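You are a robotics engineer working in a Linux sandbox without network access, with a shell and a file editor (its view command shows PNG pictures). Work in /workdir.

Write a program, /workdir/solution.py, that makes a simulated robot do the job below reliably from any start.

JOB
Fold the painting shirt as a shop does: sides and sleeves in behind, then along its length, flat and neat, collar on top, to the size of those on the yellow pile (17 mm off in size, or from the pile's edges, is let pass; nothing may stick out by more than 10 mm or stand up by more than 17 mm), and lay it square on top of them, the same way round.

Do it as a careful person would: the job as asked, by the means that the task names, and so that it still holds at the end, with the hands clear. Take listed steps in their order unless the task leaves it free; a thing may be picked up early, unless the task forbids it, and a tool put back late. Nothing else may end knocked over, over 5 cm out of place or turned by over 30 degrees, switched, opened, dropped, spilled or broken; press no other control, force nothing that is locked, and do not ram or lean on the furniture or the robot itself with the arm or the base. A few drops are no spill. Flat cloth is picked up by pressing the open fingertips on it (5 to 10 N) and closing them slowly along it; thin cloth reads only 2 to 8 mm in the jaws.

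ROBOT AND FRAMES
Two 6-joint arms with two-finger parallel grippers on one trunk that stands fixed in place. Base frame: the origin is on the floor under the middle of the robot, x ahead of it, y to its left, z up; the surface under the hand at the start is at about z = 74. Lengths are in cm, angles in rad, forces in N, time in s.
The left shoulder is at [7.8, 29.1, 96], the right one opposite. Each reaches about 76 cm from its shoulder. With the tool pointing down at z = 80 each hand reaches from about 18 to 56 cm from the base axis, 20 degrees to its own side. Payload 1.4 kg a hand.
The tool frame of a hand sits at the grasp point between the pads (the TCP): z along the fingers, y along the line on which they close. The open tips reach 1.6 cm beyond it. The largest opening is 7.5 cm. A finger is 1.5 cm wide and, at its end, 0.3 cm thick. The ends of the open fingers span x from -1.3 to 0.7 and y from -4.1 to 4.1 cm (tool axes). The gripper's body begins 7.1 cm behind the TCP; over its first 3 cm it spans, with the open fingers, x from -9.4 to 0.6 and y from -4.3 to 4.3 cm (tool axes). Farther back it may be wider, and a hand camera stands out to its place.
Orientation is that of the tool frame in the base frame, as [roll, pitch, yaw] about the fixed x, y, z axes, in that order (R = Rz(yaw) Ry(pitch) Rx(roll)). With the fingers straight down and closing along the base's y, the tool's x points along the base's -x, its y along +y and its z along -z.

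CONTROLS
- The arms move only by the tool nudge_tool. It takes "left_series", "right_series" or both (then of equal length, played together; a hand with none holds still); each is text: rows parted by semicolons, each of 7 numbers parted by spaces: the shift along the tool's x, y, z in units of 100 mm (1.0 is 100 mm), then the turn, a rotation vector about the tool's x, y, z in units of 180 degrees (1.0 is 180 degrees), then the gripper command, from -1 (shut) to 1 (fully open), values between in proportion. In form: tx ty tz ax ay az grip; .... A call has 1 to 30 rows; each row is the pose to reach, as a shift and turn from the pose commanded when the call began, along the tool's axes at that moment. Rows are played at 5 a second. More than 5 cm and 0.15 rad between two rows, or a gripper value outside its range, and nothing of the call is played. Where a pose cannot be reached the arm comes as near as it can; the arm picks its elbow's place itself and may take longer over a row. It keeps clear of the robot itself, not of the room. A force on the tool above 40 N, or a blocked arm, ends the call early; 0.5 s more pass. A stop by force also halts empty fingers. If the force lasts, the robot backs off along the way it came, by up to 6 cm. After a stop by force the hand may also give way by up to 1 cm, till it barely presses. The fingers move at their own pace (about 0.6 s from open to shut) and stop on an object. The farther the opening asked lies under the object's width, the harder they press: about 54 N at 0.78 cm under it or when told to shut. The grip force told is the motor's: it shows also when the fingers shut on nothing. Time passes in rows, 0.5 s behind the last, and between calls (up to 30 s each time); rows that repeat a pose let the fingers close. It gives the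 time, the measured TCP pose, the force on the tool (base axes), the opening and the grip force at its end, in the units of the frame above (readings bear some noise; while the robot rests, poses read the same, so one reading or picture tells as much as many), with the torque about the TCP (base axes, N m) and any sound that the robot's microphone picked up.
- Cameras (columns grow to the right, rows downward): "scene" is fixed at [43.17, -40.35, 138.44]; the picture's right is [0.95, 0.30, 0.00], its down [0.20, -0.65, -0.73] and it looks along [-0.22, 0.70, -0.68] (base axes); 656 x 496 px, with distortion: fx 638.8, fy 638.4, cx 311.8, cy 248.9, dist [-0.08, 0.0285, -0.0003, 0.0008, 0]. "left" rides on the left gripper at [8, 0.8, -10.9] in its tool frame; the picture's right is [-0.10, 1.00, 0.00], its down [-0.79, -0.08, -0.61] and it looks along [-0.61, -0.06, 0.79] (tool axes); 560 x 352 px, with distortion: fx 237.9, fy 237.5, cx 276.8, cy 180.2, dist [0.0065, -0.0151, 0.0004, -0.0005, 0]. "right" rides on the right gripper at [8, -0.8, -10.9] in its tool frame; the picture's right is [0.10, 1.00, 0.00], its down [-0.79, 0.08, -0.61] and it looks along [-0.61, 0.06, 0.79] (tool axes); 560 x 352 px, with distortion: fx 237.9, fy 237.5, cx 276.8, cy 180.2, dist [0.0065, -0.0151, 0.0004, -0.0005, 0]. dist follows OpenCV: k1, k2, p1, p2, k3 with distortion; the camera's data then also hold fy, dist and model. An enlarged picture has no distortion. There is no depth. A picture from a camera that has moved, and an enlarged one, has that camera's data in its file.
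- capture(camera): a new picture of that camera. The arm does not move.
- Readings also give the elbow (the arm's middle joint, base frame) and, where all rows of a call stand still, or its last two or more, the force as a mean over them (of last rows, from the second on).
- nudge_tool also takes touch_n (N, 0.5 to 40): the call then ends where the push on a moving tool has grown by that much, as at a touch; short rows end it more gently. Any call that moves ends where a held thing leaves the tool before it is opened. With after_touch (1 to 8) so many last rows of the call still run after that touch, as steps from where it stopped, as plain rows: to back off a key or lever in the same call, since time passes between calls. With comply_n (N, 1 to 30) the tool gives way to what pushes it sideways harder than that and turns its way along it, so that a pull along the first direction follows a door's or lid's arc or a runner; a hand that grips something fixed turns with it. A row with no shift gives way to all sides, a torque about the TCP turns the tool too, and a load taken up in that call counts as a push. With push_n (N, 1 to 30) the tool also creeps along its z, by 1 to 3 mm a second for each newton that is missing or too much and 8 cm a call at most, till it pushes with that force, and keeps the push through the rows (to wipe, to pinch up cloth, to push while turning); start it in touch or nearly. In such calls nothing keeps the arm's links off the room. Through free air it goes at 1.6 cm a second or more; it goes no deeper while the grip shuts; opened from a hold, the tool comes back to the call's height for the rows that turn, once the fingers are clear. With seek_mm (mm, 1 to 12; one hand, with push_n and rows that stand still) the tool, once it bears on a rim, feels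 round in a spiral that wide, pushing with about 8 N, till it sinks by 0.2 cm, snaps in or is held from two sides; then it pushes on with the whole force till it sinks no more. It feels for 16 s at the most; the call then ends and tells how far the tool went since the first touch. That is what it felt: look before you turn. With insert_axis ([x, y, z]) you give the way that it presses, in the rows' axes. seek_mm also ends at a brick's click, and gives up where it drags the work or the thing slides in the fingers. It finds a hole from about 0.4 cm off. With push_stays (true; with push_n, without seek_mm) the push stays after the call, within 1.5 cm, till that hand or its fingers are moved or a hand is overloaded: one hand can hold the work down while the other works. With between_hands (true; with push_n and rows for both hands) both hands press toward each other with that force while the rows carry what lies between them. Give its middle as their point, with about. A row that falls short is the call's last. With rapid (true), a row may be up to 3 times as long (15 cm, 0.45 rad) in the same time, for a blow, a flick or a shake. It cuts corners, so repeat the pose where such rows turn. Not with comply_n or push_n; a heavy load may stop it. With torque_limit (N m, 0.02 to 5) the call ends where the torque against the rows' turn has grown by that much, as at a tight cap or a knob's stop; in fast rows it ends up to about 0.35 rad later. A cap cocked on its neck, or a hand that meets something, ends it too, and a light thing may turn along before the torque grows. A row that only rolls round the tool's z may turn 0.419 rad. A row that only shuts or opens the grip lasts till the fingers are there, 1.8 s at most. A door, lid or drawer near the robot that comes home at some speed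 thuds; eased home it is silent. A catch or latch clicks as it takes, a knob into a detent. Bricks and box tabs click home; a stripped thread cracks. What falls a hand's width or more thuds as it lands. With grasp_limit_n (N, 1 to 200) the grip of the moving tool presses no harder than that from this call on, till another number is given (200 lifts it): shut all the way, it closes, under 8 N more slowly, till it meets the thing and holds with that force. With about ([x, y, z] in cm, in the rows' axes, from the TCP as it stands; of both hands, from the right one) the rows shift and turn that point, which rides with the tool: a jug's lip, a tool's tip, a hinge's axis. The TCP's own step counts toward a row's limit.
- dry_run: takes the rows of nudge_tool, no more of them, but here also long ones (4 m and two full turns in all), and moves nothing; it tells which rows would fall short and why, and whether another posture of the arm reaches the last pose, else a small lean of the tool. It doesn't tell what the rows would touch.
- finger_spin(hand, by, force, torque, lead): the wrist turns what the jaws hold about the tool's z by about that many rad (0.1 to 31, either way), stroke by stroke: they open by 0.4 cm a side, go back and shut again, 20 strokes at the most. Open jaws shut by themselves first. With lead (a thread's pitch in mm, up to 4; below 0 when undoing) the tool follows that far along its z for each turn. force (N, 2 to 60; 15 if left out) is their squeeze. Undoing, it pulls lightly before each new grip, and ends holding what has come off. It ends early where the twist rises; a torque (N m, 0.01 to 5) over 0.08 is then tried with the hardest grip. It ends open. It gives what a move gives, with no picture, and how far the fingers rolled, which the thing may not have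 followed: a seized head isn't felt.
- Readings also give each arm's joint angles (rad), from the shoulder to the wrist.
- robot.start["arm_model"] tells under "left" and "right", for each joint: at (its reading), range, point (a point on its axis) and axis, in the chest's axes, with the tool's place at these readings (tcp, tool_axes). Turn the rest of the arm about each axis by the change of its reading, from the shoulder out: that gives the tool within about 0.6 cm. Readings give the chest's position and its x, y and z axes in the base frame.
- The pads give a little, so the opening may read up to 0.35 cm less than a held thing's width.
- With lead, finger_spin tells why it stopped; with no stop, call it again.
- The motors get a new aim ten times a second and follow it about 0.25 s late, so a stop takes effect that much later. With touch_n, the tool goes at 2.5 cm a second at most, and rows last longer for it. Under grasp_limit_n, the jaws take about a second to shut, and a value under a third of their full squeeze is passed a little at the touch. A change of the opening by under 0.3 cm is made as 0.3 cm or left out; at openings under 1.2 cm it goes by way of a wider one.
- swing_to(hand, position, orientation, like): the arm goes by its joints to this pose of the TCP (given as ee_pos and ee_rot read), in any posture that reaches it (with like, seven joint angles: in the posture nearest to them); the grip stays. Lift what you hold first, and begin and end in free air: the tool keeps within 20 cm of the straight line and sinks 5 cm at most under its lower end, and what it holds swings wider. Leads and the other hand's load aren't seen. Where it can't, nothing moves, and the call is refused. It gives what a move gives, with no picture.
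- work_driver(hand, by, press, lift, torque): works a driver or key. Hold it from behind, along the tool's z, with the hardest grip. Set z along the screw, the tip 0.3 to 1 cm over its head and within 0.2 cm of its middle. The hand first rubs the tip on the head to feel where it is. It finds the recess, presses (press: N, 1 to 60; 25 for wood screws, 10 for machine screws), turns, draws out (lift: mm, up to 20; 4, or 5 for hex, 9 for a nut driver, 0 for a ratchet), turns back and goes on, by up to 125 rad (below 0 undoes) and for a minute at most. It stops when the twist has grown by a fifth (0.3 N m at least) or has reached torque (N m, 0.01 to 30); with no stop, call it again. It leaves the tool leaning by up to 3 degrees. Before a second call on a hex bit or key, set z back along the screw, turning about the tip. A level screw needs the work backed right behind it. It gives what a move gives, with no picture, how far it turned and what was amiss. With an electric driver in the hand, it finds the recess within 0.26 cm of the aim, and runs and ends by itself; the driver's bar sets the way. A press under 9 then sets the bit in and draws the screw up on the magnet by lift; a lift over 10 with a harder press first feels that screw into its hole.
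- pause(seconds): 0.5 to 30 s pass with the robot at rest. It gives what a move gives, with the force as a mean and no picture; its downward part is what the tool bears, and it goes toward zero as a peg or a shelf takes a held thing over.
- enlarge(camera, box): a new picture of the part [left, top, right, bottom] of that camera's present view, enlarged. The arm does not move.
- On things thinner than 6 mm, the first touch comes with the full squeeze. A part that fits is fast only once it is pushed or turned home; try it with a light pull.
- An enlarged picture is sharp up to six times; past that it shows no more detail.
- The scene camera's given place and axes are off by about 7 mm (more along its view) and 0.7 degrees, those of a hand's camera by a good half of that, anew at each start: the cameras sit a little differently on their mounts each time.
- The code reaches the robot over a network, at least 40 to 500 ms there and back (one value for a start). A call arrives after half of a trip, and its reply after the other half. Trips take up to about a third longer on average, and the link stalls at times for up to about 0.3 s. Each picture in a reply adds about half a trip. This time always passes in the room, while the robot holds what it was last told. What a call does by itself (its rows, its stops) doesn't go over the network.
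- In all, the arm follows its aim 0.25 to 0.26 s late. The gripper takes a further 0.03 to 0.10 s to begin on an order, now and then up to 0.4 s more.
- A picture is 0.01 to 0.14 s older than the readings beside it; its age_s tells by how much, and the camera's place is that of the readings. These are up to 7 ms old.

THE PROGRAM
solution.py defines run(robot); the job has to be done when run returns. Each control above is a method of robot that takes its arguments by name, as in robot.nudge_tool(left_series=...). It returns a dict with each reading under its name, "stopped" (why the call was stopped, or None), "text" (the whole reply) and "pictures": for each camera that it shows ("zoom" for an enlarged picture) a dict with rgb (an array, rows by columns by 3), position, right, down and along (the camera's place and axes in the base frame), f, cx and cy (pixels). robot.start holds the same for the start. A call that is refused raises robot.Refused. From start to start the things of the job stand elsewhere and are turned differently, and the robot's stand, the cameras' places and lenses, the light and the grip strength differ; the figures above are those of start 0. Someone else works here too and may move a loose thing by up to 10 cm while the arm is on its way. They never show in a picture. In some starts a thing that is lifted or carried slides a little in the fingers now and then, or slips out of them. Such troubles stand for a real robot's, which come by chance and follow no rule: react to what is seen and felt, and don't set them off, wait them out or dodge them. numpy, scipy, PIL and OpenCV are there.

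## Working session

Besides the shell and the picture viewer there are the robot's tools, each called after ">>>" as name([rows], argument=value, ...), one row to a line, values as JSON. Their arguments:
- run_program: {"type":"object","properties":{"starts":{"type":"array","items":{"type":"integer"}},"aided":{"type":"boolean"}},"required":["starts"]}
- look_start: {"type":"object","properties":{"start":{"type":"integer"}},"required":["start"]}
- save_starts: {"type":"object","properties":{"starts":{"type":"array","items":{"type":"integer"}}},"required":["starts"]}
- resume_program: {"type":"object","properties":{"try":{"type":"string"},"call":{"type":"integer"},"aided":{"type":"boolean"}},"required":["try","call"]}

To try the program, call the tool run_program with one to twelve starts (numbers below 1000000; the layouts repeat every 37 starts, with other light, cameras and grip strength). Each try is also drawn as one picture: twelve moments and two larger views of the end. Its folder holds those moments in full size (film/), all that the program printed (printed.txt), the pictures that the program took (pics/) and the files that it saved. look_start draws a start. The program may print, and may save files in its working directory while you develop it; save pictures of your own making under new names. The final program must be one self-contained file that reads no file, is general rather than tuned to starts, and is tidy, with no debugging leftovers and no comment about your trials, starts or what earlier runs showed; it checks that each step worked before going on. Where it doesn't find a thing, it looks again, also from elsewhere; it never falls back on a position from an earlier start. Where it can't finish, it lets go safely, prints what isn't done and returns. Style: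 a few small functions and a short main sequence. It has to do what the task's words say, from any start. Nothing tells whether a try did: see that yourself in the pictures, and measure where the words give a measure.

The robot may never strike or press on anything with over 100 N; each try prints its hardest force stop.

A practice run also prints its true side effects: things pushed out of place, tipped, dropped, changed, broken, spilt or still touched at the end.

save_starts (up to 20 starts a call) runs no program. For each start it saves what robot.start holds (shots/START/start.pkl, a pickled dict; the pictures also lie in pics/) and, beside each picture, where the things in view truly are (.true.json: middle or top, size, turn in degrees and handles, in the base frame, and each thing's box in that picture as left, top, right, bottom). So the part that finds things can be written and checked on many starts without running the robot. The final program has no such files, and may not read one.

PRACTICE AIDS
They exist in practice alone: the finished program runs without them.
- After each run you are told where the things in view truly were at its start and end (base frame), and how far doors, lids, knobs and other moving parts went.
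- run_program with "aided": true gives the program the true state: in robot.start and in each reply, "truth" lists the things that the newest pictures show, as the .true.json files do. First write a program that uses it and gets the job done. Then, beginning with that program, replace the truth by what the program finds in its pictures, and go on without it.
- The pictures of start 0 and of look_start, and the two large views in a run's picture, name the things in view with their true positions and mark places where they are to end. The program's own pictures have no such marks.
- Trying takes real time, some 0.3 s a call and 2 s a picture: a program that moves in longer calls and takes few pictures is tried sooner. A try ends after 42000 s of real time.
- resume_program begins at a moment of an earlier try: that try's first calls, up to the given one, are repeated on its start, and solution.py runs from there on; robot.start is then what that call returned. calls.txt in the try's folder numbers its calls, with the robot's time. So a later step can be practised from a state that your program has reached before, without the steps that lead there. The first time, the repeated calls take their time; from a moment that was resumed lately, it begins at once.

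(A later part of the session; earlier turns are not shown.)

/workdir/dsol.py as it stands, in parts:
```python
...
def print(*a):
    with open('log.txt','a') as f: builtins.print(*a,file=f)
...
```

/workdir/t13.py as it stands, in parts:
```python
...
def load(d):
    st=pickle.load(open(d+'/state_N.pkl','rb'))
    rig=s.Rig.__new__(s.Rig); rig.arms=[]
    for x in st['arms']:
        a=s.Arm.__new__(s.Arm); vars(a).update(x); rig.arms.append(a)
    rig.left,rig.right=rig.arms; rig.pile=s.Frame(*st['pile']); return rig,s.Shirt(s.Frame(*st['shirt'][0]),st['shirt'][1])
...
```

```bash
cd /workdir; cat src/job.py src/main.py src/dbg.py src/e1.py; cat mock.py all.sh
```

```text
# ----------------------------------------------------------------- folding

def crease_line(place, side, crease):
    """The line that lies so far from the shirt's middle at its hem and at its shoulder."""
    return place.moved(21.3, side * np.mean(crease), side * (crease[1] - crease[0]) / 42)


def side_holds(rig):
    return [grips for a in (16.5, -16.5) for grips in either_way({rig.left: (a, 0), rig.right: (-a, 0)})]


def first_side(rig, shirt):
    """The side away from the pile, unless the other one is much easier to reach, now or afterwards."""
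    def effort(side):
        crease = crease_line(shirt.place, side, FIRST_CREASE)
        miss = holds(rig, line(crease.origin, crease.angle), side_holds(rig))[0][2]
        aside = abs(work_place(shirt.place, side).at(21.5, 0)[1] - 8)
        return miss + 0.2 * aside + 1.5 * (side * rig.pile.origin[1] > 0)
    return min((1, -1), key=effort)


def work_place(place, side):
    """Where the first fold lays the shirt down, so that both hands reach it well afterwards."""
    middle, angle = place.at(21.5, 0), np.clip(place.angle, 0.17, 0.26)
    x = max(middle[0] - 4, min(middle[0], 43))
    goal = Frame(x, 9 - 2 * side + 0.8 * (x - 43), angle).moved(-21.5, 0)
    drag = min(side * (goal.at(a, 0) - place.at(a, 0))[1] for a in (0, 43))
    return Frame(goal.origin[0], goal.origin[1] + side * max(0, -drag), angle)


@contextmanager
def or_lay_back(rig, path):
    """If something fails while the cloth hangs from the hands, lower it back along this path."""
    try:
        yield
    except Failed:
        away = [sum(np.linalg.norm(postures[arm] - arm.joints) for arm in postures) for postures in path]
        follow(rig, path[max(np.argmin(away), 1):0:-1])
        raise


def carry(rig, path):
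    with or_lay_back(rig, path):
        follow(rig, path[1:])
        print('held', [(a.width, (a.pose()[0] - a.true(a.aim)[0]).round(1).tolist()) for a in rig.arms])  #DEBUG
        check_hold(rig)


def tuck_side(rig, start, end, side, drag):
    """Lift the shirt by a crease, so that the side hangs down, and lay it over that side."""
    stages = ((start, 2, 5, 0), (start, 11, 16, 0), (end, 16, 18, 0), (end, 15.5, 14.5, 0), (end, 4, 3.3, 0.14),
              (end, -drag, 1.2, 0.2), (end, -drag - 2, 4, 0.2), (end, -drag - 2, 10, 0.1))
    keys = [line(start.origin, start.angle)]
    keys += [line(place.at(0, -side * inward, height), place.angle, -side * tilt, taut=1)
             for place, inward, height, tilt in stages]
    counts = [2, 4, 2 + int(np.linalg.norm((keys[3] - keys[2])[:3]) / 4), 1, 6, 3, 2, 2]
    path = plan(rig, between(keys, counts), side_holds(rig))
    pinch(rig, path[0], opening=4, force=8, thickness=0.15)
    carry(rig, path[:-4])
    release(rig, path[-5:], 2.5)


def fold_side(rig, shirt, side, crease):
    """Fold one side in behind; gives the shirt as it is seen to lie afterwards."""
    for _ in range(3):
        goal, drag = (shirt.place, 2.4) if shirt.folds else (work_place(shirt.place, side), 3.7)
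        start, end = (crease_line(place, side, crease) for place in (shirt.place, goal))
        if attempt(rig, tuck_side, start, end, side, drag):
            return measure_shirt(rig, Shirt(goal.moved(0, side * 4.5), {**shirt.folds, side: np.array(crease)}))
        shirt = measure_shirt(rig, shirt)
        find_pile(rig, shirt)
    raise Failed("a side could not be folded in")


def cross_grips(rig, shirt):
    """How the hands hold the narrow shirt: the closer together, the less its shoulders spread."""
    shoulders = sum(fold[1] for fold in shirt.folds.values())
    half = np.clip(3.7 - 0.3 * (shoulders - 15.5), 3.2, 3.9)
    half = V['cg']  #DEBUG
    return {rig.left: (-half, 0.82, 0), rig.right: (half, -0.52, 0)}


def across(place, a, height, *hold):
    return line(place.at(a, 0, height), place.angle - np.pi / 2, *hold)


def hanging(shirt):
    """The hold that keeps the hanging sides from swinging out: the hands lean away from each other."""
    first = next(iter(shirt.folds))
    return 0.5, np.array([0.16, -0.16]) + V['asym'] * first


def cramped(pile):
    """From 0 to 1: how little room the hands have between the pile and the trunk."""
    return np.clip((35.5 - pile.origin[0]) / 6, 0, 1)


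def laying_keys(pile, shirt):
    """From high over the pile's collar down to its near edge, and away."""
    low = np.array([-2.7, 9.7, 0.4]) + cramped(pile) * np.array([0, 1, -0.2])
    end = np.array([-8.7, 6.2, 0.4]) + cramped(pile) * np.array([1.1, 2.5, -0.4])
    return ([across(pile, *key, *hanging(shirt)) for key in ((10, 27.5, 0.55), (9.4, 25, 0.55), low)] +
            [across(pile, *key, 0.9, (-0.1, 0.1)) for key in (end, end + [-0.7, 3, -0.1], (-7, 14.2, end[2]))])


def lift_doubled(rig, shirt):
    """Lift the narrow shirt by its middle, until it hangs double, and bring it over the pile."""
    left, right = shirt.folds[1], shirt.folds[-1]
    crease = shirt.place.moved(CROSS_CREASE, (left - right).mean() / 2, np.diff(left - right)[0] / 86)
    keys = [across(crease, 0, 0), across(crease, 0.8, 4, 0, 0.5), across(crease, 6, 22, 0.44, *hanging(shirt)),
            across(crease, 6, 27.5, 0.55, *hanging(shirt)), laying_keys(rig.pile, shirt)[0]]
    path = plan(rig, between(keys, [2, 5, 2, 10]), [cross_grips(rig, shirt)])
    pinch(rig, path[0], opening=7.3, force=10, thickness=0.45)
    carry(rig, path)
    return path


def owl_on_pile(rig, height, within):
    """Where on the pile the right hand's camera sees the owl's eyes, if it does."""
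    view = View(rig, rig.right)
    keep(rig, [view], rig.pile.origin, 'L')  #DEBUG
    eyes = eye_points([view], height, rig.pile.origin, within)
    print('owl', eyes is not None and np.r_[rig.pile.local(eyes).mean(0), rig.pile.local(eyes)[:, 1].std()].round(1))  #DEBUG
    return None if eyes is None else rig.pile.local(eyes)


def pile_was_moved(rig):
    """With the shirt hanging over it: whether the pile has left its place, which is then corrected."""
    eyes = owl_on_pile(rig, LAYERS[1] + 0.5, 14)
    if eyes is None or np.linalg.norm(eyes.mean(0) - FOLDED_EYES) < 3:
        return False
    rig.pile = rig.pile.moved(*eyes.mean(0) - FOLDED_EYES)
    return True


def lies_well(rig):
    """Whether the owl on the shirt, which is still held, lies spread out in the middle of the pile."""
    eyes = owl_on_pile(rig, LAYERS[2] + 0.6, 8)
    return eyes is not None and eyes[:, 1].std() > 1.2 and all(abs(eyes.mean(0) + [0.6, 0.3]) < [2.8, 1.7])


def laying_path(rig, shirt):
    """The way down onto the pile and the way off it."""
    skew = 0.015 + 0.01 * next(iter(shirt.folds))     # the shoulder that was folded first spreads more
    rows = between(laying_keys(rig.pile.moved(0, 0.15, -skew), shirt), [3, 6, 3, 2, 2])
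    path = plan(rig, rows, [cross_grips(rig, shirt)])
    return path[:-4], path[-5:]


def drape(rig, shirt):
    """Fold the shirt along its length and lay it on the pile; if it comes to lie badly, lay it anew."""
    down, away = laying_path(rig, shirt)
    lifted = lift_doubled(rig, shirt)
    for last in (False, False, True):
        if pile_was_moved(rig):
            with or_lay_back(rig, lifted):
                down, away = laying_path(rig, shirt)
        follow(rig, down)
        if last or lies_well(rig):
            break
        follow(rig, down[-2::-1])
    release(rig, away, 3)


def fold_onto_pile(rig, shirt):
    for _ in range(3):
        for _ in range(2):
            slide_pile(rig, shirt, within_reach(rig, shirt))
        TAG[0] = 'N'; save(rig, shirt=(shirt.place.values(), shirt.folds)); TAG[0] = 'L'  #DEBUG
        if attempt(rig, drape, shirt):
            return
        shirt = measure_shirt(rig, shirt)
        find_pile(rig, shirt)
    raise Failed("the shirt could not be laid on the pile")


def pat(rig):
    """Press the folded shirt flat with the open fingertips, spot by spot."""
    arm = nearer_arm(rig, rig.pile.origin)
    spots = [line(rig.pile.at(a, b, 5), rig.pile.angle) for a, b in PAT_SPOTS]
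    path = plan(rig, spots, either_way({arm: (0, 0)}), level=True)
    approach(rig, {arm: arm.true(path[0][arm])}, path[0], 5)
    rows = []
    for touch in path:
        above, near, down = shifted(touch, 5.5 * UP), shifted(touch, 1.5 * UP), {arm: arm.pressing(touch[arm], 5)}
        rows += [above, above, near, touch, down, down, near, above, above]
    follow(rig, rows + [shifted(path[-1], 11 * UP)], 5)


def inspect(rig):
    """Look whether the shirt lies face up on the pile and keeps to its edges."""
    views = look_down(rig, [nearer_arm(rig, rig.pile.origin)], rig.pile.at(0, 0, 5), (0.7, -0.7))
    if eye_points(views, LAYERS[2] + 0.6, rig.pile.origin, 4) is None:
        raise Failed("the shirt does not lie face up in the middle of the pile")
    points = rig.pile.local(edge_points(views, LAYERS[2]))
    low, high = np.percentile(points[(abs(points) < PILE_HALF + 4).all(1)], (0.5, 99.5), axis=0)
    print("The pile with the shirt on it measures %.1f by %.1f cm." % tuple(high - low))
    if np.max([-low - PILE_HALF, high - PILE_HALF, high - low - 2 * PILE_HALF]) > TOLERANCE:
        raise Failed("the shirt reaches too far over the pile's edges")


# ---------------------------------------------------------------- the pile

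def within_reach(rig, shirt):
    """Among the places to which the pile can be slid sideways, a near one that both hands reach well."""
    def effort(place):
        trial, keys = copy(rig), laying_keys(place, shirt)
        trial.pile = place
        high, low = (first_postures(trial, cross_grips(rig, shirt), keys[i])[1] for i in (0, 3))
        way = np.linalg.norm(place.origin - rig.pile.origin)
        return 2 * high + low + 0.4 * cramped(place) + 0.03 * way + 0.4 * (way > 0)

    inward = -np.sign(rig.pile.origin[1])
    arcs = [(inward * way, way * curve * DEGREE) for way in np.arange(4, abs(rig.pile.origin[1]) - 20, 3)
            for curve in np.linspace(-2.2, 2.2, 9)]
    places = [rig.pile.moved(-way * np.sin(swing / 2), way * np.cos(swing / 2), swing) for way, swing in arcs]
    return min([rig.pile] + [place for place in places if abs(place.origin[1]) < 36 and abs(place.angle - 0.15) < 0.3], key=effort)


def push_pile(rig, goal):
    """Push the pile's lowest shirt to goal with the open fingers, along an arc."""
    now, arm = rig.pile, nearer_arm(rig, rig.pile.origin)
    way = goal.origin - now.origin
    length = np.linalg.norm(way)
    swing = np.clip(goal.angle - now.angle, -2.7 * DEGREE * length, 2.7 * DEGREE * length)
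    face = min(range(4), key=lambda face: way @ heading(now.angle + swing / 2 + face * np.pi / 2))
    edge = PILE_HALF[face % 2] + 0.4

    def row(share, gap, height):
        middle = now.origin + share * way + share * (1 - share) * swing / 2 * np.cross(way, UP)
        place = Frame(*middle[:2], now.angle + share * swing + face * np.pi / 2)
        return line(place.at(edge + gap, 0, height), place.angle)

    rows = [row(0, 3.5, 9), row(0, 3.5, 5), row(0, 3.5, 1.6), row(0, 2, 1.3), row(0, 1, 1.3),
            *[row(share, 0, 0.9) for share in np.linspace(0, 1, 2 + int(length / 1.2))],
            row(1, 0, 0.9), row(1, 3, 1), row(1, 4, 6), row(1, 4, 14)]
    rig.pile = None
    try:
        path = plan(rig, rows, [{arm: (0, -0.25, 0)}], level=True)
        approach(rig, {arm: arm.true(path[0][arm])}, path[0], OPEN)
        follow(rig, path[:2], OPEN)
        if disturbed(rig):
            raise Failed("something was moved")
        sag = 0
        for first in range(2, len(path), 3):
            sag = max(sag - 0.2, arm.true(arm.aim)[0][2] - arm.pose()[0][2])
            follow(rig, [shifted(postures, sag * UP) for postures in path[first:first + 3]], OPEN)
            print('pz %.1f %.0f' % (arm.pose()[0][2] - TABLE, arm.force[2]))  #DEBUG
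    finally:
        rig.pile = goal


def slide_pile(rig, shirt, goal):
    """Unless the pile is near goal, push it there and look where it has got to."""
    if np.linalg.norm(goal.origin - rig.pile.origin) > 2.9:
        print('push to', fmt(goal.values()))  #DEBUG
        attempt(rig, push_pile, goal)
        find_pile(rig, shirt)


def put_pile_back(rig, shirt, home):
    for _ in range(3):
        slide_pile(rig, shirt, home)
    if np.linalg.norm(home.origin - rig.pile.origin) > 4.5:
        raise Failed("the pile is not back in its place")


# ----------------------------------------------------------------- the job

@contextmanager
def safely(rig, job):
    try:
        yield
    except (Failed, rig.robot.Refused) as error:
        print("Not done: %s; %s." % (job, error))
        withdraw(rig)


def run(robot):
    rig, home = Rig(robot), None
    with safely(rig, "folding the shirt onto the pile"):
        shirt = Shirt(find_shirt(rig), {})
        find_pile(rig, shirt)
        side = first_side(rig, shirt)
        TAG[0] = 'A'  #DEBUG
        shirt = fold_side(rig, shirt, side, FIRST_CREASE)
        report_shirt(shirt.place); TAG[0] = 'B'  #DEBUG
        shirt = fold_side(rig, shirt, -side, SECOND_CREASE)
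        report_shirt(shirt.place); TAG[0] = 'N'  #DEBUG
        find_pile(rig, shirt)
        home = rig.pile
        fold_onto_pile(rig, shirt)
        shirt = None
        check(rig, 'C')  #DEBUG
        attempt(rig, pat)
        TAG[0] = 'E'  #DEBUG
        inspect(rig)
    extra(rig); TAG[0] = 'D'  #DEBUG
    if home:
        with safely(rig, "putting the pile back"):
            put_pile_back(rig, shirt, home)


import pickle, time, builtins
def true_frame(truth):
    s=[t for t in truth if t['name']=='painting shirt'][0]
    c=np.array(s['own_corners']); hm=(c[0]+c[1])/2; v=c[3]-c[2]+c[0]-c[1]
    return Frame(hm[0],hm[1],np.arctan2(-v[0],v[1]))
LAY=[(44.9,9.9),(42.0,-0.6),(46.4,-3.0),(43.5,-10.2),(51.6,15.1),(52.3,-6.6),(46.9,5.5),(44.4,13.0),(47.2,1.3),(44.8,6.5),(43.8,2.5),(46.8,12.1),(42.5,4.7),(49.1,2.1),(47.1,0.0),(46.0,-1.4),(46.9,1.8),(46.2,0.1),(52.3,10.9),(50.9,6.9),(42.2,13.9),(50.7,8.5),(45.9,0.9),(43.9,2.6),(47.0,6.8),(43.1,6.0),(43.3,2.0),(46.9,2.2),(43.6,4.6),(43.9,6.9),(43.3,-2.7),(46.0,4.4),(45.7,1.2),(47.6,-4.3),(43.5,11.2),(52.8,6.2),(50.1,7.1)]
def layout(robot):
    s=[t for t in robot.start['truth'] if t['name']=='painting shirt'][0]
    return int(np.linalg.norm(np.array(LAY)-s['centre'][:2],axis=1).argmin())
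def print(*a):
    with open('log.txt','a') as f: builtins.print(*a,file=f)
TAG=['P']; TRUTH=[[]]
def spy(robot):
    class R:
        def __getattr__(s,k): return getattr(robot,k)
        def capture(s,**k):
            r=robot.capture(**k)
            if k['camera']!='scene': TRUTH[0]=r.get('truth',[])
            return r
    return R()
def slabs(T):
    return [Frame(*t['centre'][:2],np.radians(t['yaw']+90)) for t in sorted([t for t in T if t['name'].startswith('folded')],key=lambda t:t['centre'][2])]
def fmt(v): return '(%.1f %.1f %.0f)'%(v[0],v[1],np.degrees(v[2]))
def snap(rig,tag,cams=('scene','left','right')):
    for c in cams: cv2.imwrite('s_%s_%s.png'%(tag,c),rig.robot.capture(camera=c)['pictures'][c]['rgb'][...,::-1])
def keep(rig,views,target,tag=None):
    for v in views: v.picture['target']=target; v.picture['truth']=TRUTH[0]
    pickle.dump([(v.camera(),v.picture) for v in views],open('views_%s.pkl'%(tag or TAG[0]),'wb'))
def report_pile(rig,p,miss):
    T=slabs(TRUTH[0]); print('pile',TAG[0],fmt(p.values()),'miss %.2f'%miss,'err',T and fmt(T[-1].way_to(p)),'lower',len(T)>1 and fmt(T[1].way_to(T[0])))
def report_shirt(F):
    for t in TRUTH[0]:
        if t['name']=='painting shirt': print(TAG[0],'corners',F.local(np.array(t['own_corners']+[t['neck']])).round(1).tolist(),'top',t['top_z'])
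def save(rig,**k):
    pickle.dump(dict(arms=[vars(a) for a in rig.arms],pile=rig.pile.values(),**k),open('state_%s.pkl'%TAG[0],'wb')); print(TAG[0],'ends at',rig.t)
def resume_rig(robot):
    rig=Rig.__new__(Rig); rig.robot=robot; st=pickle.loads(STATE); rig.arms=[]
    for d in st['arms']:
        a=Arm.__new__(Arm); vars(a).update(d); a.read(robot.start); rig.arms.append(a)
    rig.left,rig.right=rig.arms; rig.t=0; rig.pile=Frame(*st['pile'])
    return rig,st
def sides(rig,F,tag,z=9.5):
    o=[]
    for a,b in ((rig.left,-np.pi/2),(rig.right,np.pi/2)):
        P,m=min((first_postures(rig,{a:(0,l,0)},line(F.at(0,a.side*19,z),F.angle+b)) for l in (1.15,)),key=lambda f:f[1])
        up=reach(rig,{a:(a.true(P[a])[0]+14*UP,a.true(P[a])[1])},P)[0]
        if m<1.5 and travel(rig,a,up[a]):
            follow(rig,[P],OPEN); v=View(rig,a); o.append((v.camera(),v.picture)); follow(rig,[up],OPEN); park(rig)
    pickle.dump((o,F.values()),open('side_%s.pkl'%tag,'wb'))

V={}
BASE=dict(cg=3.85,asym=0)
A_=dict(asym=0); B_=dict(asym=.08)
VAR={27:B_,35:B_,19:A_,26:A_,32:B_,30:A_,7:A_,11:A_,22:B_,36:A_,20:B_,18:B_}
def check(rig,tag):
    TAG[0]=tag; look_down(rig,[rig.right],rig.pile.at(0,0,5),(.7,-.7)); report_shirt(rig.pile)
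def extra(rig): rig.pile and report_shirt(rig.pile)
def put_pile_back(*a): pass
main=run
def run(robot):
    robot=spy(robot); V.update(BASE); V.update(VAR.get(layout(robot),{})); print(VAR.get(layout(robot))); globals().update({k:v for k,v in V.items() if k.isupper()}); t=time.time()
    main(robot); print('real',time.time()-t)
"kinematic stand-in: checks that plans exist and rows are legal"
import dsol as s, pickle, json, numpy as np, sys, os
class Mock:
    class Refused(Exception): pass
    def __init__(m,i):
        m.start=pickle.load(open(f'/workdir/shots/{i}/start.pkl','rb'))
        m.start['truth']=max((json.load(open(f'/workdir/shots/{i}/pics/000_{c}.true.json'))['things'] for c in ('scene','left','right')),key=len); m.t=0
        if len(m.start['truth'])<3: m.start['truth']+=[dict(name='folded',centre=[38,-46,z],yaw=-90) for z in (75,77)]
        s.TRUTH[0]=m.start['truth']; PILE[0]=s.slabs(m.start['truth'])[0]
    def swing_to(m,**k): m.t+=2; return dict(stopped=None,text='',t=m.t)
    def nudge_tool(m,**k):
        for n,v in k.items():
            if 'series' in n:
                r=np.array([[0]*7]+[[float(x) for x in row.split()] for row in v.split(';')]); R=s.Rotation.from_rotvec(r[:,3:6]*np.pi)
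                assert np.linalg.norm(np.diff(r[:,:3],axis=0),axis=1).max()<.5 and (R[1:]*R[:-1].inv()).magnitude().max()<.15 and abs(r[:,6]).max()<=1 and len(r)<=31
        m.t+=len(r)*.2+.5
        return dict(stopped=None,text='',t=m.t)
PILE=[0]
def take(rig,reply,moved):
    rig.t=reply['t']
    for a in rig.arms:
        a.joints=a.aim; a.force=np.array([0,0,max(0,20*(74.1-a.pose()[0][2]))]); a.width=max(a.opening,.6)
s.Rig.take=take
for k in 'snap keep save report_shirt report_pile'.split(): setattr(s,k,lambda *a,**k:None)
s.View=lambda rig,arm:1; s.check=s.inspect=s.sides=s.eye_points=s.scene=s.disturbed=lambda *a:None
def fs(rig):
    S=s.true_frame(rig.robot.start['truth']); s.park(rig); m=S.at(23,0)
    for a in rig.arms: s.look(rig,a,[a.solve_view(m+[-b,o*a.side,u],m,r) for b,o,u,r in s.OUTLOOKS])
    return S
def fp(rig,shirt):
    s.look_down(rig,[rig.right],PILE[0].origin+4*s.UP,(.7,-.7)); rig.pile=PILE[0]
def ms(rig,e): s.look_down(rig,rig.arms,e.place.at(22,0),(e.place.angle+1.57,)); return e
pp=s.push_pile
def push(rig,goal): pp(rig,goal); PILE[0]=goal
s.find_shirt=fs; s.find_pile=fp; s.measure_shirt=ms; s.push_pile=push
def pr(*a):
    if a[0]=='plan': print('%.1f/%.1f@%d'%a[2:5]+(' g%.0f'%a[7] if a[7] is not False else ''),end=' | ')
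    elif str(a[0]) in ('FAIL','Drawing back:','push to','travel via') or str(a[0]).startswith('Not'): print(*a,end=' | ')
s.print=pr; s.lies_well=lambda r:True
if __name__=='__main__':
    for i in (map(int,sys.argv[1:]) if len(sys.argv)>1 else s.VAR): print('\n',i,end=' '); s.run(Mock(i))
export OMP_NUM_THREADS=1
python fin.py $1 E 6 9; python crop.py $1 B 12 -1 0 3.93; python crop.py $1 A 12 -1 0 3.93; python - <<'P'
import cv2,numpy as np
I=[cv2.imread('/workdir/pics/%s.png'%t) for t in 'ABC']; w=max(i.shape[1] for i in I)
cv2.imwrite('/workdir/pics/ALL.png',np.vstack([np.pad(i,((0,0),(0,w-i.shape[1]),(0,0))) for i in I]))
P
python cor.py $1 E; bash tops.sh $1 | cut -d' ' -f1,3-
for d in runs/$1_*; do echo -n "${d##*start} "; grep -h -E "^inspect|^owl|^Drawing|^Not" $d/log.txt | cut -c1-110| tr '\n' ' '; echo; done; date
```

```bash
cd /workdir; cat solution.py | tail -40; ls runs | tail -5; for d in runs/039*; do cat $d/printed.txt | head -60; cat $d/log.txt 2>/dev/null | head -60; done
```

```text
    return [Frame(*t['centre'][:2],np.radians(t['yaw']+90)) for t in sorted([t for t in T if t['name'].startswith('folded')],key=lambda t:t['centre'][2])]
def fmt(v): return '(%.1f %.1f %.0f)'%(v[0],v[1],np.degrees(v[2]))
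def snap(rig,tag,cams=('scene','left','right')):
    for c in cams: cv2.imwrite('s_%s_%s.png'%(tag,c),rig.robot.capture(camera=c)['pictures'][c]['rgb'][...,::-1])
def keep(rig,views,target,tag=None):
    for v in views: v.picture['target']=target; v.picture['truth']=TRUTH[0]
    pickle.dump([(v.camera(),v.picture) for v in views],open('views_%s.pkl'%(tag or TAG[0]),'wb'))
def report_pile(rig,p,miss):
    T=slabs(TRUTH[0]); print('pile',TAG[0],fmt(p.values()),'miss %.2f'%miss,'err',T and fmt(T[-1].way_to(p)),'lower',len(T)>1 and fmt(T[1].way_to(T[0])))
def report_shirt(F):
    for t in TRUTH[0]:
        if t['name']=='painting shirt': print(TAG[0],'corners',F.local(np.array(t['own_corners']+[t['neck']])).round(1).tolist(),'top',t['top_z'])
def save(rig,**k):
    pickle.dump(dict(arms=[vars(a) for a in rig.arms],pile=rig.pile.values(),**k),open('state_%s.pkl'%TAG[0],'wb')); print(TAG[0],'ends at',rig.t)
def resume_rig(robot):
    rig=Rig.__new__(Rig); rig.robot=robot; st=pickle.loads(STATE); rig.arms=[]
    for d in st['arms']:
        a=Arm.__new__(Arm); vars(a).update(d); a.read(robot.start); rig.arms.append(a)
    rig.left,rig.right=rig.arms; rig.t=0; rig.pile=Frame(*st['pile'])
    return rig,st
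def sides(rig,F,tag,z=9.5):
    o=[]
    for a,b in ((rig.left,-np.pi/2),(rig.right,np.pi/2)):
        P,m=min((first_postures(rig,{a:(0,l,0)},line(F.at(0,a.side*19,z),F.angle+b)) for l in (1.15,)),key=lambda f:f[1])
        up=reach(rig,{a:(a.true(P[a])[0]+14*UP,a.true(P[a])[1])},P)[0]
        if m<1.5 and travel(rig,a,up[a]):
            follow(rig,[P],OPEN); v=View(rig,a); o.append((v.camera(),v.picture)); follow(rig,[up],OPEN); park(rig)
    pickle.dump((o,F.values()),open('side_%s.pkl'%tag,'wb'))

M=[0,0,0]
def run(robot):
    class R: start=pickle.loads(STATE)
    rig=Rig(R); rig.robot=robot; rng=np.random.default_rng(0); O=[]
    for a in rig.arms: a.read(robot.start); a.aim=a.joints
    for i in range(900):
        L=rig.left.aim+rng.normal(size=6)*[.12,.2,.1,0,0,0]; Q=rig.right.aim+rng.normal(size=6)*[.05,.07,.1,.12,.2,.15]+[-.02,0,0,0,0,0]; Q=np.clip(Q,rig.right.low+.03,rig.right.high-.03)
        O.append((L,Q,robot.dry_run(left_series=rig.series(rig.left,[np.r_[L,0]]),right_series=rig.series(rig.right,[np.r_[Q,0]]))['text']))
    pickle.dump(O,open('probe.pkl','wb'))

STATE=b'\x80\x04\x95\x97\x12\x00\x00\x00\x00\x00\x00}\x94(\x8c\x07stopped\x94N\x8c\x04text\x94X\xb4\x02\x00\x00t: 0.0\nleft_ee_pos: [31.35, 11.6, 95.26]\nleft_ee_rot: [-3.131, 0.004, 3.131]\nleft_ft_force: [-1.0, 0.9, -1.0]\nleft_wrist_torque: [0.01, -0.03, -0.01]\nleft_grip_width: 7.49\nleft_finger_force: 0.1\nleft_joint angles: [0.552, 0.295, 0.0, 1.593, 1.246, 1.564, 0.541]\nleft_elbow: [14.19, 24.92, 121.31]\nright_ee_pos: [30.02, -14.63, 99.35]\nright_ee_rot: [3.135, 0.002, -3.133]\nright_ft_force: [-1.9, 0.4, -0.3]\nright_wrist_torque: [-0.02, 0.01, 0.0]\nright_grip_width: 7.49\nright_finger_force: 0.2\nright_joint angles: [0.494, 0.19, 0.0, 1.56, 1.384, 1.566, 0.485]\nright_elbow: [12.2,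 -26.71, 121.92]\nchest position: [0.01, -0.01, 96.0]\nchest axes: [[1.0, 0.0, 0.0], [0.0, 1.0, 0.0], [0.0, 0.0, 1.0]]\x94\x8c\x01t\x94G\x00\x00\x00\x00\x00\x00\x00\x00\x8c\x0bleft_ee_pos\x94]\x94(G@?Y\x99\x99\x99\x99\x9aG@\'333333G@W\xd0\xa3\xd7\n=qe\x8c\x0bleft_ee_rot\x94]\x94(G\xc0\t\x0cI\xba^5?G?pbM\xd2\xf1\xa9\xfcG@\t\x0cI\xba^5?e\x8c\rleft_ft_force\x94]\x94(G\xbf\xf0\x00\x00\x00\x00\x00\x00G?\xec\xcc\xcc\xcc\xcc\xcc\xcdG\xbf\xf0\x00\x00\x00\x00\x00\x00e\x8c\x11left_wrist_torque\x94]\x94(G?\x84z\xe1G\xae\x14{G\xbf\x9e\xb8Q\xeb\x85\x1e\xb8G\xbf\x84z\xe1G\xae\x14{e\x8c\x0fleft_grip_width\x94G@\x1d\xf5\xc2\x8f\\(\xf6\x8c\x11left_finger_force\x94G?\xb9\x99\x99\x99\x99\x99\x9a\x8c\x11left_joint angles\x94]\x94(G?\xe1\xa9\xfb\xe7l\x8bDG?\xd2\xe1G\xae\x14z\xe1G\x00\x00\x00\x00\x00\x00\x00\x00G?\xf9|\xed\x91hr\xb0G?\xf3\xef\x9d\xb2-\x0eVG?\xf9\x06$\xdd/\x1a\xa0G?\xe1O\xdf;dZ\x1de\x8c\nleft_elbow\x94]\x94(G@,aG\xae\x14z\xe1G@8\xeb\x85\x1e\xb8Q\xecG@^S\xd7\n=p\xa4e\x8c\x0cright_ee_pos\x94]\x94(G@>\x05\x1e\xb8Q\xeb\x85G\xc0-B\x8f\\(\xf5\xc3G@X\xd6fffffe\x8c\x0cright_ee_rot\x94]\x94(G@\t\x14z\xe1G\xae\x14G?`bM\xd2\xf1\xa9\xfcG\xc0\t\x10bM\xd2\xf1\xaae\x8c\x0eright_ft_force\x94]\x94(G\xbf\xfeffffffG?\xd9\x99\x99\x99\x99\x99\x9aG\xbf\xd3333333e\x8c\x12right_wrist_torque\x94]\x94(G\xbf\x94z\xe1G\xae\x14{G?\x84z\xe1G\xae\x14{G\x00\x00\x00\x00\x00\x00\x00\x00e\x8c\x10right_grip_width\x94G@\x1d\xf5\xc2\x8f\\(\xf6\x8c\x12right_finger_force\x94G?\xc9\x99\x99\x99\x99\x99\x9a\x8c\x12right_joint angles\x94]\x94(G?\xdf\x9d\xb2-\x0eV\x04G?\xc8Q\xeb\x85\x1e\xb8RG\x00\x00\x00\x00\x00\x00\x00\x00G?\xf8\xf5\xc2\x8f\\(\xf6G?\xf6$\xdd/\x1a\x9f\xbeG?\xf9\x0eV\x04\x18\x93uG?\xdf\n=p\xa3\xd7\ne\x8c\x0bright_elbow\x94]\x94(G@(ffffffG\xc0:\xb5\xc2\x8f\\(\xf6G@^z\xe1G\xae\x14{e\x8c\x0echest position\x94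]\x94(G?\x84z\xe1G\xae\x14{G\xbf\x84z\xe1G\xae\x14{G@X\x00\x00\x00\x00\x00\x00e\x8c\nchest axes\x94]\x94(]\x94(G?\xf0\x00\x00\x00\x00\x00\x00G\x00\x00\x00\x00\x00\x00\x00\x00G\x00\x00\x00\x00\x00\x00\x00\x00e]\x94(G\x00\x00\x00\x00\x00\x00\x00\x00G?\xf0\x00\x00\x00\x00\x00\x00G\x00\x00\x00\x00\x00\x00\x00\x00e]\x94(G\x00\x00\x00\x00\x00\x00\x00\x00G\x00\x00\x00\x00\x00\x00\x00\x00G?\xf0\x00\x00\x00\x00\x00\x00ee\x8c\x08pictures\x94}\x94(\x8c\x05scene\x94}\x94(\x8c\x08position\x94\x8c\x16numpy._core.multiarray\x94\x8c\x0c_reconstruct\x94\x93\x94\x8c\x05numpy\x94\x8c\x07ndarray\x94\x93\x94K\x00\x85\x94C\x01b\x94\x87\x94R\x94(K\x01K\x03\x85\x94h0\x8c\x05dtype\x94\x93\x94\x8c\x02f8\x94\x89\x88\x87\x94R\x94(K\x03\x8c\x01<\x94NNNJ\xff\xff\xff\xffJ\xff\xff\xff\xffK\x00t\x94b\x89C\x18\\\x8f\xc2\xf5(\\S@\xb8\x1e\x85\xebQ\xb8\x0c@\x9a\x99\x99\x99\x99)b@\x94t\x94b\x8c\x05right\x94h/h2K\x00\x85\x94h4\x87\x94R\x94(K\x01K\x03\x85\x94h<\x89C\x18lxz\xa5,C|\xbf\x00\x00\x00\x00\x00\x00\xf0?\x00\x00\x00\x00\x00\x00\x00\x00\x94t\x94b\x8c\x04down\x94h/h2K\x00\x85\x94h4\x87\x94R\x94(K\x01K\x03\x85\x94h<\x89C\x18\xb2\x9d\xef\xa7\xc6K\xe9?\xbaI\x0c\x02+\x87v?\xb8@\x82\xe2\xc7\x98\xe3\xbf\x94t\x94b\x8c\x05along\x94h/h2K\x00\x85\x94h4\x87\x94R\x94(K\x01K\x03\x85\x94h<\x89C\x18\xb8@\x82\xe2\xc7\x98\xe3\xbf\x15\x8cJ\xea\x044q\xbf\xb2\x9d\xef\xa7\xc6K\xe9\xbf\x94t\x94b\x8c\x01f\x94G@\x83\xf6fffff\x8c\x02cx\x94G@s|\xcc\xcc\xcc\xcc\xcd\x8c\x02cy\x94G@o\x1c\xcc\xcc\xcc\xcc\xcd\x8c\x02fy\x94G@\x83\xf333333\x8c\x04dist\x94h/h2K\x00\x85\x94h4\x87\x94R\x94(K\x01K\x05\x85\x94h<\x89C({\x14\xaeG\xe1z\xb4\xbf\xc9v\xbe\x9f\x1a/\x9d?a2U0*\xa93\xbf-C\x1c\xeb\xe26J?\x00\x00\x00\x00\x00\x00\x00\x00\x94t\x94b\x8c\x05model\x94\x8c\x06radial\x94\x8c\x05age_s\x94G?\xc0 \xc4\x9b\xa5\xe3Tu\x8c\x05right\x94}\x94(\x8c\x08position\x94h/h2K\x00\x85\x94h4\x87\x94R\x94(K\x01K\x03\x85\x94h<\x89C\x18{\x14\xaeG\xe1\xfa5@\xcd\xcc\xcc\xcc\xccL/\xc033333\x93[@\x94t\x94b\x8c\x05right\x94h/h2K\x00\x85\x94h4\x87\x94R\x94(K\x01K\x03\x85\x94h<\x89C\x18$\x97\xff\x90~\xfb\xba\xbf\x8a\x8e\xe4\xf2\x1f\xd2\xef?\x86Z\xd3\xbc\xe3\x14}?\x94t\x94b\x8c\x04down\x94h/h2K\x00\x85\x94h4\x87\x94R\x94(K\x01K\x03\x85\x94h<\x89C\x18\x96!\x8euq\x1b\xe9?\xb1\xbf\xec\x9e<,\xb4?\xcc\xee\xc9\xc3B\xad\xe3?\x94t\x94b\x8c\x05along\x94h/h2K\x00\x85\x94h4\x87\x94R\x94(K\x01K\x03\x85\x94h<\x89C\x18Zd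;\xdfO\x8d\xe3?/n\xa3\x01\xbc\x05\xb2?\xea\x044\x116<\xe9\xbf\x94t\x94bhVG@m\xbc\xcc\xcc\xcc\xcc\xcd\x8c\x02cx\x94G@qL\xcc\xcc\xcc\xcc\xcd\x8c\x02cy\x94G@f\x86fffff\x8c\x02fy\x94G@m\xb0\x00\x00\x00\x00\x00\x8c\x04dist\x94h/h2K\x00\x85\x94h4\x87\x94R\x94(K\x01K\x05\x85\x94h<\x89C(9\xb4\xc8v\xbe\x9fz??W[\xb1\xbf\xec\x8e\xbf-C\x1c\xeb\xe26:?\xfc\xa9\xf1\xd2Mb@\xbf\x00\x00\x00\x00\x00\x00\x00\x00\x94t\x94b\x8c\x05model\x94\x8c\x06radial\x94\x8c\x05age_s\x94G?\xa6\x87+\x02\x0cI\xbau\x8c\x04left\x94}\x94(\x8c\x08position\x94h/h2K\x00\x85\x94h4\x87\x94R\x94(K\x01K\x03\x85\x94h<\x89C\x18\x8f\xc2\xf5(\\O7@\xa4p=\n\xd7#)@)\\\x8f\xc2\xf5\x88Z@\x94t\x94b\x8c\x05right\x94h/h2K\x00\x85\x94h4\x87\x94R\x94(K\x01K\x03\x85\x94h<\x89C\x18-\xb2\x9d\xef\xa7\xc6\xbb?\x02+\x87\x16\xd9\xce\xef?\xdb\xf9~j\xbct\x83\xbf\x94t\x94b\x8c\x04down\x94h/h2K\x00\x85\x94h4\x87\x94R\x94(K\x01K\x03\x85\x94h<\x89C\x18h\xb3\xeas\xb5\x15\xe9?H\xbf}\x1d8g\xb4\xbf\xbf\x0e\x9c3\xa2\xb4\xe3?\x94t\x94b\x8c\x05along\x94h/h2K\x00\x85\x94h4\x87\x94R\x94(K\x01K\x03\x85\x94h<\x89C\x18\xe3\xc7\x98\xbb\x96\x90\xe3?\xbe\xc1\x17&S\x05\xb3\xbf\xbc\x96\x90\x0fz6\xe9\xbf\x94t\x94bhVG@m\xbc\xcc\xcc\xcc\xcc\xcd\x8c\x02cx\x94G@qL\xcc\xcc\xcc\xcc\xcd\x8c\x02cy\x94G@f\x86fffff\x8c\x02fy\x94G@m\xb0\x00\x00\x00\x00\x00\x8c\x04dist\x94h/h2K\x00\x85\x94h4\x87\x94R\x94(K\x01K\x05\x85\x94h<\x89C(9\xb4\xc8v\xbe\x9fz??W[\xb1\xbf\xec\x8e\xbf-C\x1c\xeb\xe26:?\xfc\xa9\xf1\xd2Mb@\xbf\x00\x00\x00\x00\x00\x00\x00\x00\x94t\x94b\x8c\x05model\x94\x8c\x06radial\x94\x8c\x05age_s\x94G?\xa1hr\xb0 \xc4\x9cuu\x8c\tarm_model\x94}\x94(h\x8f}\x94(\x8c\x02at\x94]\x94(G?\xe1\xaad\xc2\xf87\xb5G?\xd2\xe3\x92\xe1\xefs\xc1G\x00\x00\x00\x00\x00\x00\x00\x00G?\xf9~2\xa0f<uG?\xf3\xec\xb55\x00\x92\xcdG?\xf9\x06\x1a`\xd4V.G?\xe1V\x04\x18\x93t\xbce\x8c\x05range\x94]\x94(]\x94(G\xc0\x04\xaa+\x17\x04\xffCG@\x08\'\xc5\xacG\x1bHe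]\x94(G\xbf\xf8\x93\x01d\x84\x0e\x17G@\x00y\xd5\xe4\xa3\x83\'e]\x94(G\x00\x00\x00\x00\x00\x00\x00\x00G\x00\x00\x00\x00\x00\x00\x00\x00e]\x94(G?\xa1\xdf\xb98\x9bR\x00G@\x08oD\x91)\x88\x90e]\x94(G\xbf\xf8\x93\x01d\x84\x0e\x17G?\xf8\x93\x01d\x84\x0e\x17e]\x94(G?\xa1\xdf\xb98\x9bR\x00G@\x08\xda\x80If{_e]\x94(G\xc0\x00y\xd5\xe4\xa3\x83\'G@\x00y\xd5\xe4\xa3\x83\'ee\x8c\x05point\x94]\x94(]\x94(G@\x18\x00\x00\x00\x00\x00\x00G@>\x00\x00\x00\x00\x00\x00G\xc0\x10\\(\xf5\xc2\x8f\\e]\x94(G@\x1e\xcc\xcc\xcc\xcc\xcc\xcdG@<\xf333333G\x00\x00\x00\x00\x00\x00\x00\x00e]\x94(G@\x1e\xcc\xcc\xcc\xcc\xcc\xcdG@<\xf333333G\x00\x00\x00\x00\x00\x00\x00\x00e]\x94(G@,z\xe1G\xae\x14{G@8\xeb\x85\x1e\xb8Q\xecG@9B\x8f\\(\xf5\xc3e]\x94(G@A\xd333333G@\'u\xc2\x8f\\(\xf6G@7L\xcc\xcc\xcc\xcc\xcde]\x94(G@C\x88\xf5\xc2\x8f\\)G@#B\x8f\\(\xf5\xc3G@/\xdc(\xf5\xc2\x8f\\e]\x94(G@A\xda\xe1G\xae\x14{G@\'W\n=p\xa3\xd7G@(\xbdp\xa3\xd7\n=ee\x8c\x04axis\x94]\x94(]\x94(G\x00\x00\x00\x00\x00\x00\x00\x00G\x00\x00\x00\x00\x00\x00\x00\x00G\xbf\xf0\x00\x00\x00\x00\x00\x00e]\x94(G?\xe0\xc7\xe2\x82@\xb7\x80G?\xeb>\xab6z\x0f\x91G\x00\x00\x00\x00\x00\x00\x00\x00e]\x94(G\x00\x00\x00\x00\x00\x00\x00\x00G\x00\x00\x00\x00\x00\x00\x00\x00G\x00\x00\x00\x00\x00\x00\x00\x00e]\x94(G?\xe0\xc7\xe2\x82@\xb7\x80G?\xeb>\xab6z\x0f\x91G\x00\x00\x00\x00\x00\x00\x00\x00e]\x94(G?\xe0\xc7\xe2\x82@\xb7\x80G?\xeb>\xab6z\x0f\x91G\x00\x00\x00\x00\x00\x00\x00\x00e]\x94(G?\xeb>\xab6z\x0f\x91G\xbf\xe0\xc7\xe2\x82@\xb7\x80G?\x7f\x8a\t\x02\xde\x00\xd2e]\x94(G\xbfh\x93t\xbcj~\xfaG?\x84Fs\x81\xd7\xdb\xf5G?\xef\xff.H\xe8\xa7\x1eee\x8c\x06slides\x94]\x94(\x89\x89\x89\x89\x89\x89\x89e\x8c\x03tcp\x94]\x94(G@?Y\x99\x99\x99\x99\x9aG@\'(\xf5\xc2\x8f\\)G\xbf\xe7\xae\x14z\xe1G\xaee\x8c\ttool_axes\x94]\x94(]\x94(G\xbf\xef\xff.H\xe8\xa7\x1eG?\x85\x18*\x990\xbe\x0eG\xbfie+\xd3\xc3a\x13e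]\x94(G?\x85\x18*\x990\xbe\x0eG?\xef\xff.H\xe8\xa7\x1eG\xbf\x84Fs\x81\xd7\xdb\xf5e]\x94(G?h\x93t\xbcj~\xfaG\xbf\x84Fs\x81\xd7\xdb\xf5G\xbf\xef\xff.H\xe8\xa7\x1eeeuhd}\x94(h\xbd]\x94(G?\xdf\x96\xd0\x91}kfG?\xc8vJ\xdf\xf8"\xbcG\x00\x00\x00\x00\x00\x00\x00\x00G?\xf8\xf9\xf0\x1b\x86nDG?\xf6$T\xde~\xa5\xf8G?\xf9\r:\xe6\x85\xdbwG?\xdf\x04\xffCA\x9e0eh\xbf]\x94(]\x94(G\xc0\x04\xaa+\x17\x04\xffCG@\x08\'\xc5\xacG\x1bHe]\x94(G\xbf\xf8\x93\x01d\x84\x0e\x17G@\x00y\xd5\xe4\xa3\x83\'e]\x94(G\x00\x00\x00\x00\x00\x00\x00\x00G\x00\x00\x00\x00\x00\x00\x00\x00e]\x94(G?\xa1\xdf\xb98\x9bR\x00G@\x08oD\x91)\x88\x90e]\x94(G\xbf\xf8\x93\x01d\x84\x0e\x17G?\xf8\x93\x01d\x84\x0e\x17e]\x94(G?\xa1\xdf\xb98\x9bR\x00G@\x08\xda\x80If{_e]\x94(G\xc0\x00y\xd5\xe4\xa3\x83\'G@\x00y\xd5\xe4\xa3\x83\'eeh\xc8]\x94(]\x94(G@\x18\x00\x00\x00\x00\x00\x00G\xc0>\x00\x00\x00\x00\x00\x00G\xc0\x10\\(\xf5\xc2\x8f\\e]\x94(G@\x1f\n=p\xa3\xd7\nG\xc0=\x0c\xcc\xcc\xcc\xcc\xcdG\x00\x00\x00\x00\x00\x00\x00\x00e]\x94(G@\x1f\n=p\xa3\xd7\nG\xc0=\x0c\xcc\xcc\xcc\xcc\xcdG\x00\x00\x00\x00\x00\x00\x00\x00e]\x94(G@(\\(\xf5\xc2\x8f\\G\xc0:\xab\x85\x1e\xb8Q\xecG@9\xeb\x85\x1e\xb8Q\xece]\x94(G@A,\xcc\xcc\xcc\xcc\xcdG\xc0-z\xe1G\xae\x14{G@;ffffffe]\x94(G@B\xef\\(\xf5\xc2\x8fG\xc0)\xb333333G@4\x05\x1e\xb8Q\xeb\x85e]\x94(G@A333333G\xc0-ffffffG@0xQ\xeb\x85\x1e\xb8eeh\xd1]\x94(]\x94(G\x00\x00\x00\x00\x00\x00\x00\x00G\x00\x00\x00\x00\x00\x00\x00\x00G?\xf0\x00\x00\x00\x00\x00\x00e]\x94(G\xbf\xdeT`\xaad\xc2\xf8G?\xec-\xe0\r\x1bqvG\x00\x00\x00\x00\x00\x00\x00\x00e]\x94(G\x00\x00\x00\x00\x00\x00\x00\x00G\x00\x00\x00\x00\x00\x00\x00\x00G\x00\x00\x00\x00\x00\x00\x00\x00e]\x94(G\xbf\xdeT`\xaad\xc2\xf8G?\xec-\xe0\r\x1bqvG\x00\x00\x00\x00\x00\x00\x00\x00e]\x94(G\xbf\xdeT`\xaad\xc2\xf8G?\xec-\xe0\r\x1bqvG\x00\x00\x00\x00\x00\x00\x00\x00e]\x94(G\xbf\xec-\xe0\r\x1bqvG\xbf\xdeT`\xaad\xc2\xf8G\xbfv\xf0\x06\x8d\xb8\xba\xc7e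]\x94(G?dz\xe1G\xae\x14{G?}}\xbfH\x7f\xcb\x92G\xbf\xf0\x00\x00\x00\x00\x00\x00eeh\xda]\x94(\x89\x89\x89\x89\x89\x89\x89eh\xdc]\x94(G@>\x07\xae\x14z\xe1HG\xc0-G\xae\x14z\xe1HG@\n\xe1G\xae\x14z\xe1eh\xde]\x94(]\x94(G\xbf\xf0\x00\x00\x00\x00\x00\x00G\xbf\x82:)\xc7y\xa6\xb5G\xbfdz\xe1G\xae\x14{e]\x94(G\xbf\x82:)\xc7y\xa6\xb5G?\xef\xff.H\xe8\xa7\x1eG?}}\xbfH\x7f\xcb\x92e]\x94(G?dz\xe1G\xae\x14{G?}}\xbfH\x7f\xcb\x92G\xbf\xf0\x00\x00\x00\x00\x00\x00eeuuu.'
036_start442
036_start443
037_start443
038_start443
039_start443
```

```bash
cd /workdir; python - <<'P'
import pickle,collections,re
O=pickle.load(open('runs/039_start443/probe.pkl','rb'))
c=collections.Counter(re.sub(r'[-\d.]+','#',o[2])[:300] for o in O)
for k,v in c.most_common(6): print(v,repr(k))
P
```

```text
371 'every row is in reach'
291 "right hand would fall short: row # (row #: the arm would meet the robot's body; short by # cm and # rad; no clear posture reaches the last pose from here; it does with the tool turned by [#, #, #] rad about the base axes)"
83 "right hand would fall short: row # (row #: the arm would meet the robot's body; short by # cm and # rad; no clear posture reaches the last pose from here)"
33 'left hand would fall short: row # (row #: the arm would meet the other arm; short by # cm and # rad; another posture of the arm reaches the last pose)\nright hand would fall short: row # (row #: the arm would meet the other arm; short by # cm and # rad; no clear posture reaches the last pose from her'
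24 "right hand would fall short: row # (row #: the arm would meet the robot's body; short by # cm and # rad; another posture of the arm reaches the last pose)"
19 'right hand would fall short: row # (row #: the arm would meet the other arm; short by # cm and # rad; no clear posture reaches the last pose from here; it does with the tool turned by [#, #, #] rad about the base axes)'
```

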